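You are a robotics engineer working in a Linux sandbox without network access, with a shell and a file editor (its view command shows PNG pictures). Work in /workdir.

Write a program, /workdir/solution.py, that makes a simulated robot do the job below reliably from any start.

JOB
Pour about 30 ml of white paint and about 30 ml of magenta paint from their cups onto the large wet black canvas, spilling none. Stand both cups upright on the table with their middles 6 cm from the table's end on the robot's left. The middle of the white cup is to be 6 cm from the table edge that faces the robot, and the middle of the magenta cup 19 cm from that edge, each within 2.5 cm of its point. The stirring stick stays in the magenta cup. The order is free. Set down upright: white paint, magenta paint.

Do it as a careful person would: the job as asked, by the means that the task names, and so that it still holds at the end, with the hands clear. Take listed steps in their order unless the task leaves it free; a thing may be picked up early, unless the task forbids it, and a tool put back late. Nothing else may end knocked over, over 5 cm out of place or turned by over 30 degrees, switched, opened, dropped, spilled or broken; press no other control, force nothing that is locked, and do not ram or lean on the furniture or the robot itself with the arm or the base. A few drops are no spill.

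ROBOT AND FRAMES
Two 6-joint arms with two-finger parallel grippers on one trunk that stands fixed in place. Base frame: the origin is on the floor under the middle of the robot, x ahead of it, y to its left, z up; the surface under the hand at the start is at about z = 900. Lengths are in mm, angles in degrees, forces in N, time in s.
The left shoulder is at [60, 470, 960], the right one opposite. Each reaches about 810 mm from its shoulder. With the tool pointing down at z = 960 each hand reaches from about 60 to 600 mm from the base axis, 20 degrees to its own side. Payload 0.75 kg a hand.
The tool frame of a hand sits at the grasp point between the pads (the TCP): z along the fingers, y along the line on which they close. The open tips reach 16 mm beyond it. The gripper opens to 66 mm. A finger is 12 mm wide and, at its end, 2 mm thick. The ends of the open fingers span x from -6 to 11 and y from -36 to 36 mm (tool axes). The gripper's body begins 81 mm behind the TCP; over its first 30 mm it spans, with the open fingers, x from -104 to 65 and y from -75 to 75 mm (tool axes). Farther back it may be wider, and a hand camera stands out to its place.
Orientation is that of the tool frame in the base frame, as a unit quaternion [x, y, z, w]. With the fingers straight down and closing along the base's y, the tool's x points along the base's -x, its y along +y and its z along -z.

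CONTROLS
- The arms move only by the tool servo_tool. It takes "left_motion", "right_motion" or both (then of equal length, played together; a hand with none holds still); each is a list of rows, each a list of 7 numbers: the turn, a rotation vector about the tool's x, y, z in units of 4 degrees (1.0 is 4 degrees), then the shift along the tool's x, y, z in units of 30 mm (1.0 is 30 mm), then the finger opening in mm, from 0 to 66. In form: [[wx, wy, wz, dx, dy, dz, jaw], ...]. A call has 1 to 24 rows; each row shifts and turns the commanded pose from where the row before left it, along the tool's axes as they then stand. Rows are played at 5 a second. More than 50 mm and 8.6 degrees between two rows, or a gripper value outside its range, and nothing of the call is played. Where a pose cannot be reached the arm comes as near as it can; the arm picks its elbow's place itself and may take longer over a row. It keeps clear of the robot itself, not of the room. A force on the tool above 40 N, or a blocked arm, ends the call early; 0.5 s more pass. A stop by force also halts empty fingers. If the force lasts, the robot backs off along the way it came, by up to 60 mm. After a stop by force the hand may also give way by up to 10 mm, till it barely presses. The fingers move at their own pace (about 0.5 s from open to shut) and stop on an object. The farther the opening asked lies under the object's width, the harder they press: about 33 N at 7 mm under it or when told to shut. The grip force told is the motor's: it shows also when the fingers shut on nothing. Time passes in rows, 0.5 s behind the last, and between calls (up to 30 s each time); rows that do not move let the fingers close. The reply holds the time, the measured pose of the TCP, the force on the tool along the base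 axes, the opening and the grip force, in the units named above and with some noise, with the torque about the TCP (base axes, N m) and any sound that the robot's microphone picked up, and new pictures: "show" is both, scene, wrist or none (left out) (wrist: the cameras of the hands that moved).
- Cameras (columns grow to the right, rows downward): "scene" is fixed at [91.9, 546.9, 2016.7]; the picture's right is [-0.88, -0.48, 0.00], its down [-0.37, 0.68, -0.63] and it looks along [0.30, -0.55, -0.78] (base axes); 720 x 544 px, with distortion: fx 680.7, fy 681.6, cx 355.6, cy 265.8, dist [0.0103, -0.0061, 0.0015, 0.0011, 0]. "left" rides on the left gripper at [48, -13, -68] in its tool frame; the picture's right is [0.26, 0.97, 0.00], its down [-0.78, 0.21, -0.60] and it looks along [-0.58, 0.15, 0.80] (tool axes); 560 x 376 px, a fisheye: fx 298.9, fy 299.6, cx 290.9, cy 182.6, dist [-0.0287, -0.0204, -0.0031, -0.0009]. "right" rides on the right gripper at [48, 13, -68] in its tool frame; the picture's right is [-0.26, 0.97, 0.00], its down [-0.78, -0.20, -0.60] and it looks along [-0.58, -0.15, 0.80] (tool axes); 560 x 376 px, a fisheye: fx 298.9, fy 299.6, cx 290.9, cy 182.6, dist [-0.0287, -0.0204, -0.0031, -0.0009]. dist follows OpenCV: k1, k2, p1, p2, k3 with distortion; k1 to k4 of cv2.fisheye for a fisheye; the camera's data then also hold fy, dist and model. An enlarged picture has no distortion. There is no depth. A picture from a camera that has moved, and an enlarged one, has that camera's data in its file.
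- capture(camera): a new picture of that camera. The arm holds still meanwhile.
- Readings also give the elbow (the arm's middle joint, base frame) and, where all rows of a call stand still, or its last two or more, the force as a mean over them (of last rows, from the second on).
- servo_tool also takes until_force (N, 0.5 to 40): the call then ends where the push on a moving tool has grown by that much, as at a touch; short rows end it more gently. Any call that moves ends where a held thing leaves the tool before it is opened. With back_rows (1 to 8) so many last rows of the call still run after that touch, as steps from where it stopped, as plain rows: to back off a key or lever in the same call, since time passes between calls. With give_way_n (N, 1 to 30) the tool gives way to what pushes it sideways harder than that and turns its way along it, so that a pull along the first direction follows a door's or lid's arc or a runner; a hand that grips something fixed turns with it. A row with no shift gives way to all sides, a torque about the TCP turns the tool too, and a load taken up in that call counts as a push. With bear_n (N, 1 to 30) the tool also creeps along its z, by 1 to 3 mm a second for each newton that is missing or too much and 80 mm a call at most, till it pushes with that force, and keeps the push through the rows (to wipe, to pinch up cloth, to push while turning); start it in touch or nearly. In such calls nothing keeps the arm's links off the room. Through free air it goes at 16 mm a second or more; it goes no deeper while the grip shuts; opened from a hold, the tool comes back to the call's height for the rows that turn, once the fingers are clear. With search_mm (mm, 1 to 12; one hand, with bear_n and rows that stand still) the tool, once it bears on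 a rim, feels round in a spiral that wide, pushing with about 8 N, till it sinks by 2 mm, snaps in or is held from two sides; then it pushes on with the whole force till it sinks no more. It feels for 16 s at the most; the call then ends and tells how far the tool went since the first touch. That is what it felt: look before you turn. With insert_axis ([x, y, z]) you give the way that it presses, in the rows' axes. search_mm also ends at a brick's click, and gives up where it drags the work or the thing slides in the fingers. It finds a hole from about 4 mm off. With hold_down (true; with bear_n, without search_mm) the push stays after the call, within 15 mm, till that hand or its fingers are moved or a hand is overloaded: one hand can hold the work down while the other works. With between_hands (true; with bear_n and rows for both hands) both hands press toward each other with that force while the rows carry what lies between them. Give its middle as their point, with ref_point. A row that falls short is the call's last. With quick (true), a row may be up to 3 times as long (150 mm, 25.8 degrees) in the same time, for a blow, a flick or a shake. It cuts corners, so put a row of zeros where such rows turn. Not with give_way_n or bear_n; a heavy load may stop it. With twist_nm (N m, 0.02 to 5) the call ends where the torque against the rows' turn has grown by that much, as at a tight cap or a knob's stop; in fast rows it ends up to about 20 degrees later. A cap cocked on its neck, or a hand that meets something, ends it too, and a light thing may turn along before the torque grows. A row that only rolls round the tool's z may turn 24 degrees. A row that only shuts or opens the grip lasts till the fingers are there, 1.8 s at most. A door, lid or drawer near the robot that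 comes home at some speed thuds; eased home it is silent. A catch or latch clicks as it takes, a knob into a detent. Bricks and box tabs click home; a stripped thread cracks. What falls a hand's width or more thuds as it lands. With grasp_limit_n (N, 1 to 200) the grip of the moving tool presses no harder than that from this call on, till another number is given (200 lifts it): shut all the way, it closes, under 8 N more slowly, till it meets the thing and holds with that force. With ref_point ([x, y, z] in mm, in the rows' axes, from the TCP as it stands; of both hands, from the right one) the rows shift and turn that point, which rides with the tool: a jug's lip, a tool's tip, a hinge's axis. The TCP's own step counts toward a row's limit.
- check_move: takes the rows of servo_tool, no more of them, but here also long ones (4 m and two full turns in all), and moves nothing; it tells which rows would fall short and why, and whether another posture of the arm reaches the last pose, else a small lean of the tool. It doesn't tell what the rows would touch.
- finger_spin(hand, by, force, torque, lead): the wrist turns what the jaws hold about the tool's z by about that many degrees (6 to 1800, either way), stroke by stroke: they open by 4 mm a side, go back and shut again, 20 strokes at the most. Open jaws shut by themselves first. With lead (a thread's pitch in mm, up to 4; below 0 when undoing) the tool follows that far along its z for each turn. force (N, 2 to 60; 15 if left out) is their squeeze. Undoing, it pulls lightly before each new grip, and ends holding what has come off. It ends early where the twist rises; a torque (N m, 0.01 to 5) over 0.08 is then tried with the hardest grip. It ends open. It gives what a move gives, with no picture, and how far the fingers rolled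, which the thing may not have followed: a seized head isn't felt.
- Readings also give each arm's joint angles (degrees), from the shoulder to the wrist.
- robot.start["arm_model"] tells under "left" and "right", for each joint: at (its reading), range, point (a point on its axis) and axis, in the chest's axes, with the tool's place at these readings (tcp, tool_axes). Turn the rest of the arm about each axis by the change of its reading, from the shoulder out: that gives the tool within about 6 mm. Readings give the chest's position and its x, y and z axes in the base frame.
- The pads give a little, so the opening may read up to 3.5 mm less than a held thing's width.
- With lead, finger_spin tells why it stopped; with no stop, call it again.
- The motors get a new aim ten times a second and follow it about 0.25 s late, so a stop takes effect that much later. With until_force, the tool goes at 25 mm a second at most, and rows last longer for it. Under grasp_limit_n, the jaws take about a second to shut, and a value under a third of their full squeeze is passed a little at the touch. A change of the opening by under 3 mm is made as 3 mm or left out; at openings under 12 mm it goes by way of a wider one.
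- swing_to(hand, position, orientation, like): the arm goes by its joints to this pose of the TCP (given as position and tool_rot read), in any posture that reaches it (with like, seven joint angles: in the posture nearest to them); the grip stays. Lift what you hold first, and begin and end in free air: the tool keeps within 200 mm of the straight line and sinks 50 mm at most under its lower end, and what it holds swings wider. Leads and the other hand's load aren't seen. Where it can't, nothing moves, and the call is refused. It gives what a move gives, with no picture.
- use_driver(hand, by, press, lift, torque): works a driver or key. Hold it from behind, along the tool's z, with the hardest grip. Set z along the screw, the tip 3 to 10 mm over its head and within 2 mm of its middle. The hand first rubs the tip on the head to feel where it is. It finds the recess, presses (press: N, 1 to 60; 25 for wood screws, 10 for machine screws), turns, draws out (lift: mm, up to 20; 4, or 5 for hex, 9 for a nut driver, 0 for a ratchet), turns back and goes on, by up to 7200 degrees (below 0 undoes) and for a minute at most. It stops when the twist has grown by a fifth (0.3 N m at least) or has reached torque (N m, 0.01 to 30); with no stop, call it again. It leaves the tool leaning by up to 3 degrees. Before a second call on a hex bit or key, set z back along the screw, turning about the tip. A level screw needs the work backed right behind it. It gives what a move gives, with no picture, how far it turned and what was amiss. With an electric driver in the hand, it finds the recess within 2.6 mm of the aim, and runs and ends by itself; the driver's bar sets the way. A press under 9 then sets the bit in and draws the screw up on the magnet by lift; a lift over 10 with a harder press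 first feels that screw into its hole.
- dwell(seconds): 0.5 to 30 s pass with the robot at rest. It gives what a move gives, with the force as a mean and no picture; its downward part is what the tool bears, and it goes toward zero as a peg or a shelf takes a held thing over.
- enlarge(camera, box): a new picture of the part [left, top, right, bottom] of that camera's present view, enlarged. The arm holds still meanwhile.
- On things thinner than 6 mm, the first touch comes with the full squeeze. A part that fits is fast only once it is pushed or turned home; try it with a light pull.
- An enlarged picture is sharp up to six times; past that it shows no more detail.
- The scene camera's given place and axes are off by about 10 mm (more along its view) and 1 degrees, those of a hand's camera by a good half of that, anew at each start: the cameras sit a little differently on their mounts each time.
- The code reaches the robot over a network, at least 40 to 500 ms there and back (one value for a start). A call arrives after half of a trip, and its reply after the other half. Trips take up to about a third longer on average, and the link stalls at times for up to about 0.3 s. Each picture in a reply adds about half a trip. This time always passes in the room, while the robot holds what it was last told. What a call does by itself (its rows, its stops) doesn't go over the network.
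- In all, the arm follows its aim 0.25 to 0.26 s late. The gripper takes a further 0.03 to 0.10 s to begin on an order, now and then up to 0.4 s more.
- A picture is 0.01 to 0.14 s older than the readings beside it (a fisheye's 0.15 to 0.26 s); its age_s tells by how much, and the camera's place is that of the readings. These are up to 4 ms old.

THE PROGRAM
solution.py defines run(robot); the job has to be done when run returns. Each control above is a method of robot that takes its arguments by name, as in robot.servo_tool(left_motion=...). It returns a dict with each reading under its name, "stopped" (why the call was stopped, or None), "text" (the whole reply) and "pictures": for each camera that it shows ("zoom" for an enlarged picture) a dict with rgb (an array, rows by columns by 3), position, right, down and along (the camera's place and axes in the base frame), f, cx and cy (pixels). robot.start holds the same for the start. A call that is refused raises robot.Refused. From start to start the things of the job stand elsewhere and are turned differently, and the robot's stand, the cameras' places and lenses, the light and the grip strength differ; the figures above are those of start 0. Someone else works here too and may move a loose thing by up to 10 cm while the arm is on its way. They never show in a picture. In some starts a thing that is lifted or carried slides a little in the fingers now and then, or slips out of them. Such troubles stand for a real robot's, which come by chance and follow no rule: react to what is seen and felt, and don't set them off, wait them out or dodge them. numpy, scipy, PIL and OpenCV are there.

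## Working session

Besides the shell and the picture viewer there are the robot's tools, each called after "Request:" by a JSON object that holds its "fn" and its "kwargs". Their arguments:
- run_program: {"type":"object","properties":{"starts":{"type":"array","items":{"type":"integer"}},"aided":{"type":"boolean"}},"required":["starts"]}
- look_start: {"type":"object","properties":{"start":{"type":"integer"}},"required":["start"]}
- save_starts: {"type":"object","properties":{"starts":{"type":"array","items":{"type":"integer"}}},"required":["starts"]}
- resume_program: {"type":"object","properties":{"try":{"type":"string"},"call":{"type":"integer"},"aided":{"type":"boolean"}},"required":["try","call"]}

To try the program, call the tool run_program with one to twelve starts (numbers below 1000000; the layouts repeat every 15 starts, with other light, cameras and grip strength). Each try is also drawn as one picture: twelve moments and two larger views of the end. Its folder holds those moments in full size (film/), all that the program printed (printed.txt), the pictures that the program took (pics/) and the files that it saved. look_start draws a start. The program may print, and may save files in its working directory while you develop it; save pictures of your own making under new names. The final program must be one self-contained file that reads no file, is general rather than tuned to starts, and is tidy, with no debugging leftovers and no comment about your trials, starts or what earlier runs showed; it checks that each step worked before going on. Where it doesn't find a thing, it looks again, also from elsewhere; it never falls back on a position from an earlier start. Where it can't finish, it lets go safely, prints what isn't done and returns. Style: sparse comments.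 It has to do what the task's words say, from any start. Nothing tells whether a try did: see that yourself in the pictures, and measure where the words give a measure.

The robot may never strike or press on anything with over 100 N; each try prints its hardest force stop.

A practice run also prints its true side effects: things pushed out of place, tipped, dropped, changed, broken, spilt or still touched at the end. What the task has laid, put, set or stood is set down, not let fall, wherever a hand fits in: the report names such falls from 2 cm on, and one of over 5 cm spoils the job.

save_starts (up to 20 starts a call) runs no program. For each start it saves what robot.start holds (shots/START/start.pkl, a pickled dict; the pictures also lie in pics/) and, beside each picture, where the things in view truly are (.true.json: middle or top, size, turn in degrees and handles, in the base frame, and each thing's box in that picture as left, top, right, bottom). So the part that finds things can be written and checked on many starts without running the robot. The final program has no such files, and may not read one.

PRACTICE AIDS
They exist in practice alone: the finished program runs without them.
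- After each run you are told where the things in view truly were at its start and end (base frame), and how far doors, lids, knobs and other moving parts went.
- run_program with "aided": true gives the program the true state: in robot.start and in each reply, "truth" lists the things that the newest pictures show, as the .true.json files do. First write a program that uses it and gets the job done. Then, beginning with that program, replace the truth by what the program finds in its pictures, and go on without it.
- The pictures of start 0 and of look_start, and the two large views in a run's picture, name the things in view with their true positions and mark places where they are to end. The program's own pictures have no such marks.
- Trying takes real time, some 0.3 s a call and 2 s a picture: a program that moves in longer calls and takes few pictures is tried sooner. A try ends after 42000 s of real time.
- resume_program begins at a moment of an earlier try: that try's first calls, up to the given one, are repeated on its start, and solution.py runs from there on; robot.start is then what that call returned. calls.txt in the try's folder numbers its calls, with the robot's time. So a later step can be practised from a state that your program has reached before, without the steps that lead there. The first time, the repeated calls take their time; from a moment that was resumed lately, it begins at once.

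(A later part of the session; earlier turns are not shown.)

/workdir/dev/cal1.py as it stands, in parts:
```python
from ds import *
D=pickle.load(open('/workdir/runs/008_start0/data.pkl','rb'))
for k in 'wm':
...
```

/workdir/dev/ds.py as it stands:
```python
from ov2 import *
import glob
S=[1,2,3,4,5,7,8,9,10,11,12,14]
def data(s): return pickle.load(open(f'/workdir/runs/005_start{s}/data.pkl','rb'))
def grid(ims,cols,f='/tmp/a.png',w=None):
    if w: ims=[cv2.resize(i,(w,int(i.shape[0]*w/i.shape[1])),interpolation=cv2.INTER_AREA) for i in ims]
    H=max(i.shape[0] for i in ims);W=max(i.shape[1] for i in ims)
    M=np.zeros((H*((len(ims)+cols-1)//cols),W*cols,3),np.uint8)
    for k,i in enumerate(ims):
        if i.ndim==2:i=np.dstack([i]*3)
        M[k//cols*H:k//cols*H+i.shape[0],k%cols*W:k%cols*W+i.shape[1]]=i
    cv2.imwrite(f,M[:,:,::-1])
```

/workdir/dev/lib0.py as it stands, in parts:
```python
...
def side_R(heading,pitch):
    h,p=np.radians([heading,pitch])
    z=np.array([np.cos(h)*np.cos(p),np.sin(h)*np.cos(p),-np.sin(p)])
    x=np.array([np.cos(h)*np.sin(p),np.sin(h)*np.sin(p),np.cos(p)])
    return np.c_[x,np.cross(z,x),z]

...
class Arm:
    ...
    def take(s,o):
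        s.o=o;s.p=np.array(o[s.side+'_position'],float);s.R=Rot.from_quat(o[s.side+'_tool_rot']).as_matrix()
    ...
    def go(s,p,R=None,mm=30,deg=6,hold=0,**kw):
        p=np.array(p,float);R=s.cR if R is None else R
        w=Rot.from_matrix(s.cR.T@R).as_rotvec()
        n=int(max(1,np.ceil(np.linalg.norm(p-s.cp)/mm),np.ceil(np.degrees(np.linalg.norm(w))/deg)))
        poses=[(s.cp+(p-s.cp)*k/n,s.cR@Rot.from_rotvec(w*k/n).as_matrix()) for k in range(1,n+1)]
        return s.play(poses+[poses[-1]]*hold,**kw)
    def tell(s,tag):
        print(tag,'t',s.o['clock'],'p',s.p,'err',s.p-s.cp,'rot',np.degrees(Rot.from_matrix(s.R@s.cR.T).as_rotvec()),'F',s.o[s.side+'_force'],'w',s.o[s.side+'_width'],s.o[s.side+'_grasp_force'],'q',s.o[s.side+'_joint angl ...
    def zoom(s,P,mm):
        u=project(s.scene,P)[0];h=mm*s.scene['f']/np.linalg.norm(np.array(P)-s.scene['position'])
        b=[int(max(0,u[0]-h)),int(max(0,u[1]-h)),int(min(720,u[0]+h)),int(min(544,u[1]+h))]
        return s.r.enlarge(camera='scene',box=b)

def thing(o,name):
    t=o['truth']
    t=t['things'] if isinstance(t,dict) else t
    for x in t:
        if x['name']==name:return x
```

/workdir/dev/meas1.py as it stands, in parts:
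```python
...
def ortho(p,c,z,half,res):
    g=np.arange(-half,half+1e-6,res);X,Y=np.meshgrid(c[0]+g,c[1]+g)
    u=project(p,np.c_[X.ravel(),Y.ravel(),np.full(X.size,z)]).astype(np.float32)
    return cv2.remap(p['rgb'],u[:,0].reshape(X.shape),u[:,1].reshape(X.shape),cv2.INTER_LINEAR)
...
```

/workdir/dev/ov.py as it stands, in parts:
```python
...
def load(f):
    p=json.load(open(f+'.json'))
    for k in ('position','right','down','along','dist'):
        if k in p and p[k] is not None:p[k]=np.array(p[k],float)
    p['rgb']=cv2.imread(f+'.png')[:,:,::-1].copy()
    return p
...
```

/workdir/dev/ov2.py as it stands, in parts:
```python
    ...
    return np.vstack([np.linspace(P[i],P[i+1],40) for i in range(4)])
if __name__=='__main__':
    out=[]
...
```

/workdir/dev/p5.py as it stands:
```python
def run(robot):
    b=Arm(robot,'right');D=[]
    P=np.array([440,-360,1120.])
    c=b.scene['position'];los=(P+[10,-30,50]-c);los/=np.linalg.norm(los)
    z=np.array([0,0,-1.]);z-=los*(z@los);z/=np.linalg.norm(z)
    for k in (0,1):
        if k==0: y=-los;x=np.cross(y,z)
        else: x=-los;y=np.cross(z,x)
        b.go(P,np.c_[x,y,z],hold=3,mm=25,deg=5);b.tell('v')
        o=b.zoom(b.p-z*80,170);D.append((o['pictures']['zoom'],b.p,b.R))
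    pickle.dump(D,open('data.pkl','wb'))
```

View /tmp/a.png

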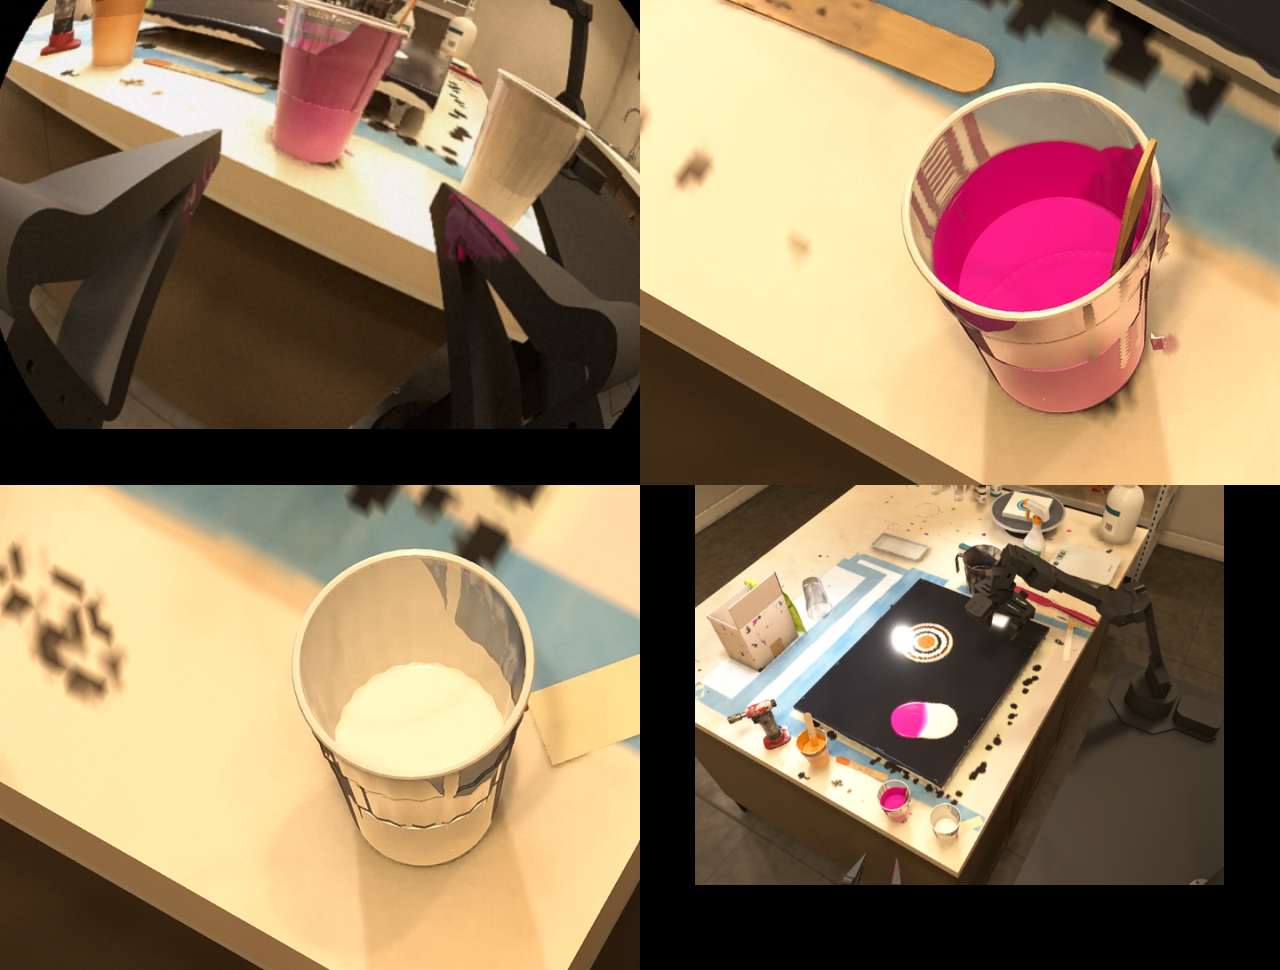

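```bash
cd /workdir/dev; cat > v_core.py <<'EOF'
import copy

import cv2
import numpy as np
from scipy.ndimage import map_coordinates
from scipy.optimize import least_squares
from scipy.spatial.transform import Rotation

UP = np.array([0.0, 0.0, 1.0])
TABLE_Z = 900.0


def turn(axis, degrees=1.0):
    return Rotation.from_rotvec(np.radians(degrees) * np.asarray(axis, float)).as_matrix()


def level_way(degrees):
    return np.array([np.cos(np.radians(degrees)), np.sin(np.radians(degrees)), 0.0])


def at_height(xy, z):
    return np.array([xy[0], xy[1], z], float)


def ring(centre, radius, n=48):
    a = np.linspace(0, 2 * np.pi, n, endpoint=False)
    out = np.c_[np.cos(a), np.sin(a), np.zeros(n)]
    return centre + radius * out, np.cross(UP, out)


def segment(a, b, n):
    a, b = np.asarray(a, float), np.asarray(b, float)
    return np.linspace(a, b, n), np.tile((b - a) / np.linalg.norm(b - a), (n, 1))


def joined(*outlines):
    return tuple(np.concatenate(part, axis=-2) for part in zip(*outlines))


class View:
    """A picture with its camera and its edges."""

    def __init__(self, picture):
        self.rgb = np.ascontiguousarray(picture["rgb"])
        self.eye = np.array(picture["position"], float)
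        axes = np.array([picture["right"], picture["down"], picture["along"]], float)
        self.axes = Rotation.from_matrix(axes).as_matrix()
        self.focal = np.array([picture["f"], picture.get("fy") or picture["f"]])
        self.centre = np.array([picture["cx"], picture["cy"]])
        self.fisheye = picture.get("model") == "fisheye"
        self.dist = np.zeros(5) if picture.get("dist") is None else np.array(picture["dist"], float)
        smooth = cv2.GaussianBlur(self.rgb.astype(np.float32), (0, 0), 1.0)
        self.bright = float(np.percentile(smooth.mean(axis=2), 95))
        self.colour = smooth / self.bright
        self.log = np.log(self.colour + 0.15)
        self.gx = cv2.Scharr(self.log, -1, 1, 0) / 32
        self.gy = cv2.Scharr(self.log, -1, 0, 1) / 32
        self.usable = np.zeros(self.rgb.shape[:2], np.float32)
        self.usable[3:-3, 3:-3] = 1

    def moved(self, rotation=np.eye(3), about=0.0, shift=0.0):
        other = copy.copy(self)
        other.eye = about + rotation @ (self.eye - about) + shift
        other.axes = self.axes @ rotation.T
        return other

    def project(self, points):
        c = (np.asarray(points, float) - self.eye) @ self.axes.T
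        d = self.dist
        if self.fisheye:
            r = np.hypot(c[..., 0], c[..., 1]) + 1e-9
            t = np.minimum(np.arctan2(r, c[..., 2]), 1.3)
            t2 = t * t
            xy = c[..., :2] * (t * (1 + t2 * (d[0] + t2 * (d[1] + t2 * (d[2] + t2 * d[3])))) / r)[..., None]
        else:
            x, y = (np.clip(c[..., i] / np.maximum(c[..., 2], 1), -1.5, 1.5) for i in (0, 1))
            r2 = x * x + y * y
            k = 1 + r2 * (d[0] + r2 * (d[1] + r2 * d[4]))
            xy = np.stack([x * k + 2 * d[2] * x * y + d[3] * (r2 + 2 * x * x),
                           y * k + 2 * d[3] * x * y + d[2] * (r2 + 2 * y * y)], axis=-1)
        return xy * self.focal + self.centre

    def trace(self, outline):
        """Pixels and unit normals of an outline given as points and tangents."""
        uv = self.project(outline[0])
        t = self.project(outline[0] + 0.2 * outline[1]) - uv
        t /= np.linalg.norm(t, axis=-1, keepdims=True) + 1e-12
        return uv, np.stack([t[..., 1], -t[..., 0]], axis=-1)

    @staticmethod
    def sample(image, uv):
        flat = uv.reshape(-1, 2).astype(np.float32)
        n = len(flat)
        maps = np.zeros((-(-n // 1024) * 1024, 2), np.float32)
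        maps[:n] = flat
        got = cv2.remap(image, maps.reshape(-1, 1024, 2), None, cv2.INTER_LINEAR)
        return got.reshape(len(maps), -1)[:n].reshape(uv.shape[:-1] + image.shape[2:])

    def edge(self, uv, normal, sign=0):
        """Strength of an edge across the normal; with a sign, only of one that brightens that way."""
        gx, gy = self.sample(self.gx, uv), self.sample(self.gy, uv)
        nx, ny = normal[..., :1], normal[..., 1:]
        across, along = gx * nx + gy * ny, gx * ny - gy * nx
        strength = np.sqrt((across ** 2).mean(axis=-1))
        strength = np.where(sign == 0, strength, sign * across.mean(axis=-1))
        return np.maximum(strength - np.sqrt((along ** 2).mean(axis=-1)), 0) * self.sample(self.usable, uv)

    def snap(self, outline, reach, sign=0, faint=0.02):
        """The nearest strong edge to each point of an outline: pixel, normal and weight."""
        uv, normal = self.trace(outline)
        steps = np.arange(-reach, reach + 0.01, 0.25)
        sign = np.broadcast_to(sign, len(uv))[:, None]
        e = self.edge(uv[:, None] + steps[:, None] * normal[:, None], normal[:, None], sign)
        peak = np.zeros_like(e)
        peak[:, 1:-1] = np.where((e[:, 1:-1] >= e[:, :-2]) & (e[:, 1:-1] > e[:, 2:]), e[:, 1:-1], 0)
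        peak /= peak + faint
        k = np.argmax(peak * np.exp(-0.7 * (steps / reach) ** 2), axis=1)
        return uv + steps[k, None] * normal, normal, peak[np.arange(len(k)), k]


def align(model, start, priors, reaches):
    """Fits parameters so that the outlines of model(p), each (view, outline, sign), lie on edges."""
    p = np.array(start, float)
    for reach in reaches:
        marks = [view.snap(outline, reach, sign) for view, outline, sign in model(p)]
        soft = max(1.0, reach / 3)

        def misses(q):
            return [((view.project(outline[0]) - uv) * normal).sum(axis=1)
                    for (view, outline, _), (uv, normal, _) in zip(model(q), marks)]

        for _ in range(2):
            weights = [m[2] / np.sqrt(1 + (r / soft) ** 2) / (2 * soft) for m, r in zip(marks, misses(p))]
            p = least_squares(lambda q: np.concatenate([r * w for r, w in zip(misses(q), weights)] + [priors(q)]),
                              p, method="lm", max_nfev=6 * (len(p) + 1)).x
    return p
EOF
cat > cal2.py <<'EOF'
from ds import *
from v_core import *
def cup_lines(eye,c,rb,rt,R,h,level=None):
    c=at_height(c,900);d=eye-c;dist=np.hypot(*d[:2]);a0=np.arctan2(d[1],d[0])
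    ph=np.arccos((rb+(rt-rb)*d[2]/h)/dist)
    def pt(a,z): 
        r=rb+(rt-rb)*z/h
        return c+np.array([r*np.cos(a),r*np.sin(a),z])
    def arc(z,r,n,f=.85):
        a=a0+np.linspace(-ph,ph,n)*f;o=np.c_[np.cos(a),np.sin(a),0*a]
        return c+o*r+UP*z,np.cross(UP,o)
    if level is not None:return arc(level,rb+(rt-rb)*level/h-.3,30,.7)
    return joined(segment(pt(a0+ph,5),pt(a0+ph,h-8),25),segment(pt(a0-ph,5),pt(a0-ph,h-8),25),arc(0,rb-.7,20),ring(c+UP*(h-1),R,40))
def show(v,o,im,col=(0,255,0)):
    for u in v.project(o[0]): cv2.circle(im,(int(u[0]*16),int(u[1]*16)),14,col,-1,cv2.LINE_AA,4)
if __name__=='__main__':
    D=pickle.load(open('/workdir/runs/008_start0/data.pkl','rb'));ims=[]
    for k,c,rb,rt,R,h in [('w0',(415,203),22,31.5,33,96),('w1',(351,179),22,31.5,33,96),('m0',(559,166),24,34.5,36,94),('m1',(480,188),24,34.5,36,94)]:
        v=View(D[k][1]);C=at_height(c,948)
        best=max(((v.moved(shift=np.array([x,y,z])),(x,y,z)) for x in range(-6,7) for y in range(-8,9,2) for z in range(-6,7)),key=lambda m:(lambda e:(e/(e+.03)).mean())(m[0].edge(*m[0].trace(cup_lines(m[0].eye,c,rb,rt,R,h)))))
        def model(p):
            u=v.moved(turn(p[:3]),C,p[3:6]);return [(u,cup_lines(u.eye,c,p[6],p[7],R,h),0)]
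        p=align(model,[0,0,0,*best[1],rb,rt],lambda p:np.r_[p[:3]/1,p[3:6]/5],[8,5,3,3])
        u,o,_=model(p)[0];im=u.rgb.copy();show(u,o,im)
        zs=np.arange(15,70,.1)
        e=np.array([u.edge(*u.trace(cup_lines(u.eye,c,p[6],p[7],R,h,z))).mean() for z in zs]);z=zs[e.argmax()]
        show(u,cup_lines(u.eye,c,p[6],p[7],R,h,z),im,(0,255,255));ims.append(im)
        print(k,p,'level',z,e.max()/np.median(e))
    grid(ims,4,w=420)
    for k in('wpud','mpud'):
        im=ortho(D[k][1],(520,-60),952,110,.25).astype(int)
        print(k,'all',(im[...,0]>150).sum()/16,'mag',((im[...,0]-im[...,1])>110).sum()/16)
EOF
python3 cal2.py
```

```text
w0 [-0.3  0.8 -0.  -0.4 -2.   2.8 22.3 31.8] level 51.599999999999866 17.852355476614797
w1 [-0.1  0.8  0.  -0.9 -0.8  2.  22.1 32.1] level 37.19999999999992 12.31692365691743
m0 [-0.1  0.4 -0.  -1.4  0.7  2.7 23.9 35.4] level 67.99999999999982 12.060780255488316
m1 [-0.   0.3 -0.   1.4 -4.2  1.8 23.  34.6] level 40.29999999999991 44.312424355199866
wpud all 6723.5625 mag 0.0
mpud all 16607.25 mag 8300.0625
```

View /tmp/a.png

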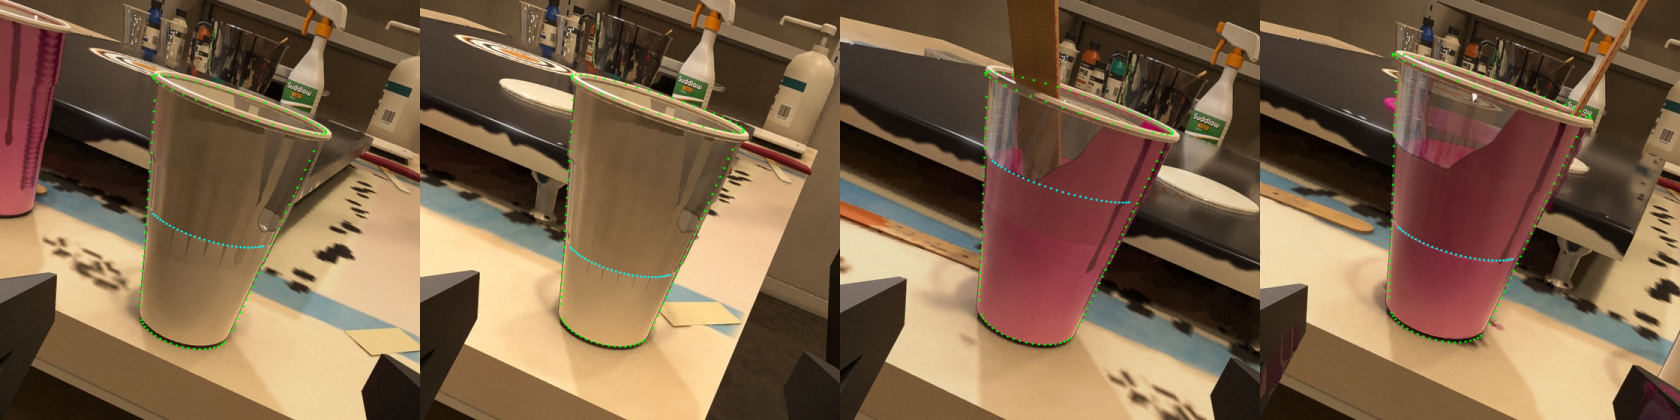

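```bash
cd /workdir/dev; cat > p7.py <<'EOF'
def Rz(d): return Rot.from_euler('z',d,degrees=True).as_matrix()
def ortho(p,c,z,half,res):
    g=np.arange(-half,half+1e-6,res);X,Y=np.meshgrid(c[0]+g,c[1]+g)
    u=project(p,np.c_[X.ravel(),Y.ravel(),np.full(X.size,z)]).astype(np.float32)
    return cv2.remap(p['rgb'],u[:,0].reshape(X.shape),u[:,1].reshape(X.shape),cv2.INTER_LINEAR)
def run(robot):
    a=Arm(robot);b=Arm(robot,'right');D={'scene':a.scene,'truth':robot.start['truth']}
    cv=thing(robot.start,'large wet canvas');tb=thing(robot.start,'island top')['centre'];corner=np.array([tb[0]-591,tb[1]+729])
    y=(cv['yaw']+45)%90-45;hx,hy=(305,233) if abs((cv['yaw']-y)%180)<1 else (233,305)
    spots=[(np.array(cv['centre'])+Rz(y)@[-hx+d,hy-75,0])[:2] for d in (max(85,420-cv['centre'][0]+hx),max(85,420-cv['centre'][0]+hx)+112)]
    mid=(spots[0]+spots[1])/2
    a.go([420,400,1160],side_R(-80,80))
    R0=side_R(-68,15);hd=Rz(-68)[:,0]
    b.go([400,-400,1160],side_R(80,80));b.go([mid[0]-10,mid[1]-150,1170],side_R(85,42),hold=2,show='wrist');b.tell('right')
    D['r0']=b.o['pictures']['right']
    def level(tag,c):
        c=np.array([c[0],c[1],900.])
        a.go(c-hd*140+[0,0,60],side_R(-68,0),hold=3,show='wrist');pic=a.o['pictures']['left']
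        u=project(pic,c+[0,0,48])[0];h=115
        z=robot.enlarge(camera='left',box=[int(u[0]-h),int(max(0,u[1]-h)),int(u[0]+h),int(u[1]+h)])['pictures']['zoom']
        D[tag]=(pic,z,c,a.o['truth'])
    for name,goal,lip,rr,hh in [('white paint cup',corner+[60,-60],spots[0],33,96),('magenta paint cup',corner+[190,-60],spots[1],36,94)]:
        w=np.array(thing(robot.start,name)['centre']);k=name[0]
        a.go([w[0]-50,w[1]+150,1040],side_R(-68,15))
        level(k+'0',w);w=np.array(thing(a.o,name)['centre'])
        g=np.array([w[0],w[1],947.])+hd*4
        a.go(g-hd*65,R0,hold=1)
        a.go(g,mm=12,hold=2);a.tell('at')
        a.go(a.cp,jaw=0,grasp_limit_n=12,hold=5,show='wrist');a.tell('shut');D[k+'held']=a.o['pictures']['left']
        p0=a.cp.copy();gz=a.p[2]-900
        a.go(a.cp+[0,0,190],mm=15,hold=2,show='wrist');a.tell('up');print(thing(a.o,name))
        d=np.cross(hd,[0,0,1]);ax=np.cross([0,0,1],d)
        lip_off=d*rr+[0,0,hh-gz]-hd*4
        def pose(th):
            T=Rot.from_rotvec(ax*np.radians(th)).as_matrix()
            p=np.array([*lip,0])-T@lip_off;p[2]=1080
            return p,T@R0
        a.go(pose(0)[0]+[0,0,40],mm=20);a.go(*pose(0));a.go(*pose(25),deg=4);a.go(*pose(42),deg=3,hold=3);a.tell('over')
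        L=[]
        def snap():
            o=robot.capture(camera='right')
            L.append(dict(pic=o['pictures']['right'],t=a.o['clock'],R=a.R,R0=R0,cup=thing(o,name),p=a.p))
            im=ortho(L[-1]['pic'],lip,952,100,1.).astype(float);im0=ortho(L[0]['pic'],lip,952,100,1.).astype(float)
            m=(im.min(2)>130)&(im0.min(2)<130) if k=='w' else (im[...,0]-im[...,1]>70)&(im0[...,0]-im0[...,1]<70)
            m=cv2.morphologyEx(m.astype(np.uint8),cv2.MORPH_OPEN,np.ones((7,7)))
            n,l,st,ce=cv2.connectedComponentsWithStats(m)
            return max([0]+[st[i,4] for i in range(1,n) if np.hypot(*(ce[i]-100))<50])
        snap();th=46;A=0
        while th<82 and A<5600:
            th+=2 if A else 2.5
            a.go(*pose(th),deg=2,hold=12 if A else 6);A=snap();a.tell(f'th{th} {A}')
        a.take(robot.dwell(seconds=3));snap()
        a.go(*pose(40),deg=5);snap();a.go(*pose(0),deg=5);snap()
        D[k+'pour']=L;D[k+'lip']=lip
        a.go(a.cp+[0,0,60]);a.go([*goal,1135]+hd*4,mm=20)
        a.go([*goal,p0[2]-2]+hd*4,mm=10,hold=2);a.tell('down')
        a.go(a.cp,jaw=66,hold=3)
        a.go(a.cp-hd*70,mm=15)
        level(k+'1',goal)
        D[k+'pud']=(robot.capture(camera='right')['pictures']['right'],a.zoom([*mid,950],170)['pictures']['zoom'])
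    b.go([350,-470,1160],side_R(80,70));D['end']=a.zoom([*mid,950],170)['pictures']['zoom']
    pickle.dump(D,open('data.pkl','wb'))
EOF
cat lib0.py p7.py > ../solution.py
```

```text
(no output)
```

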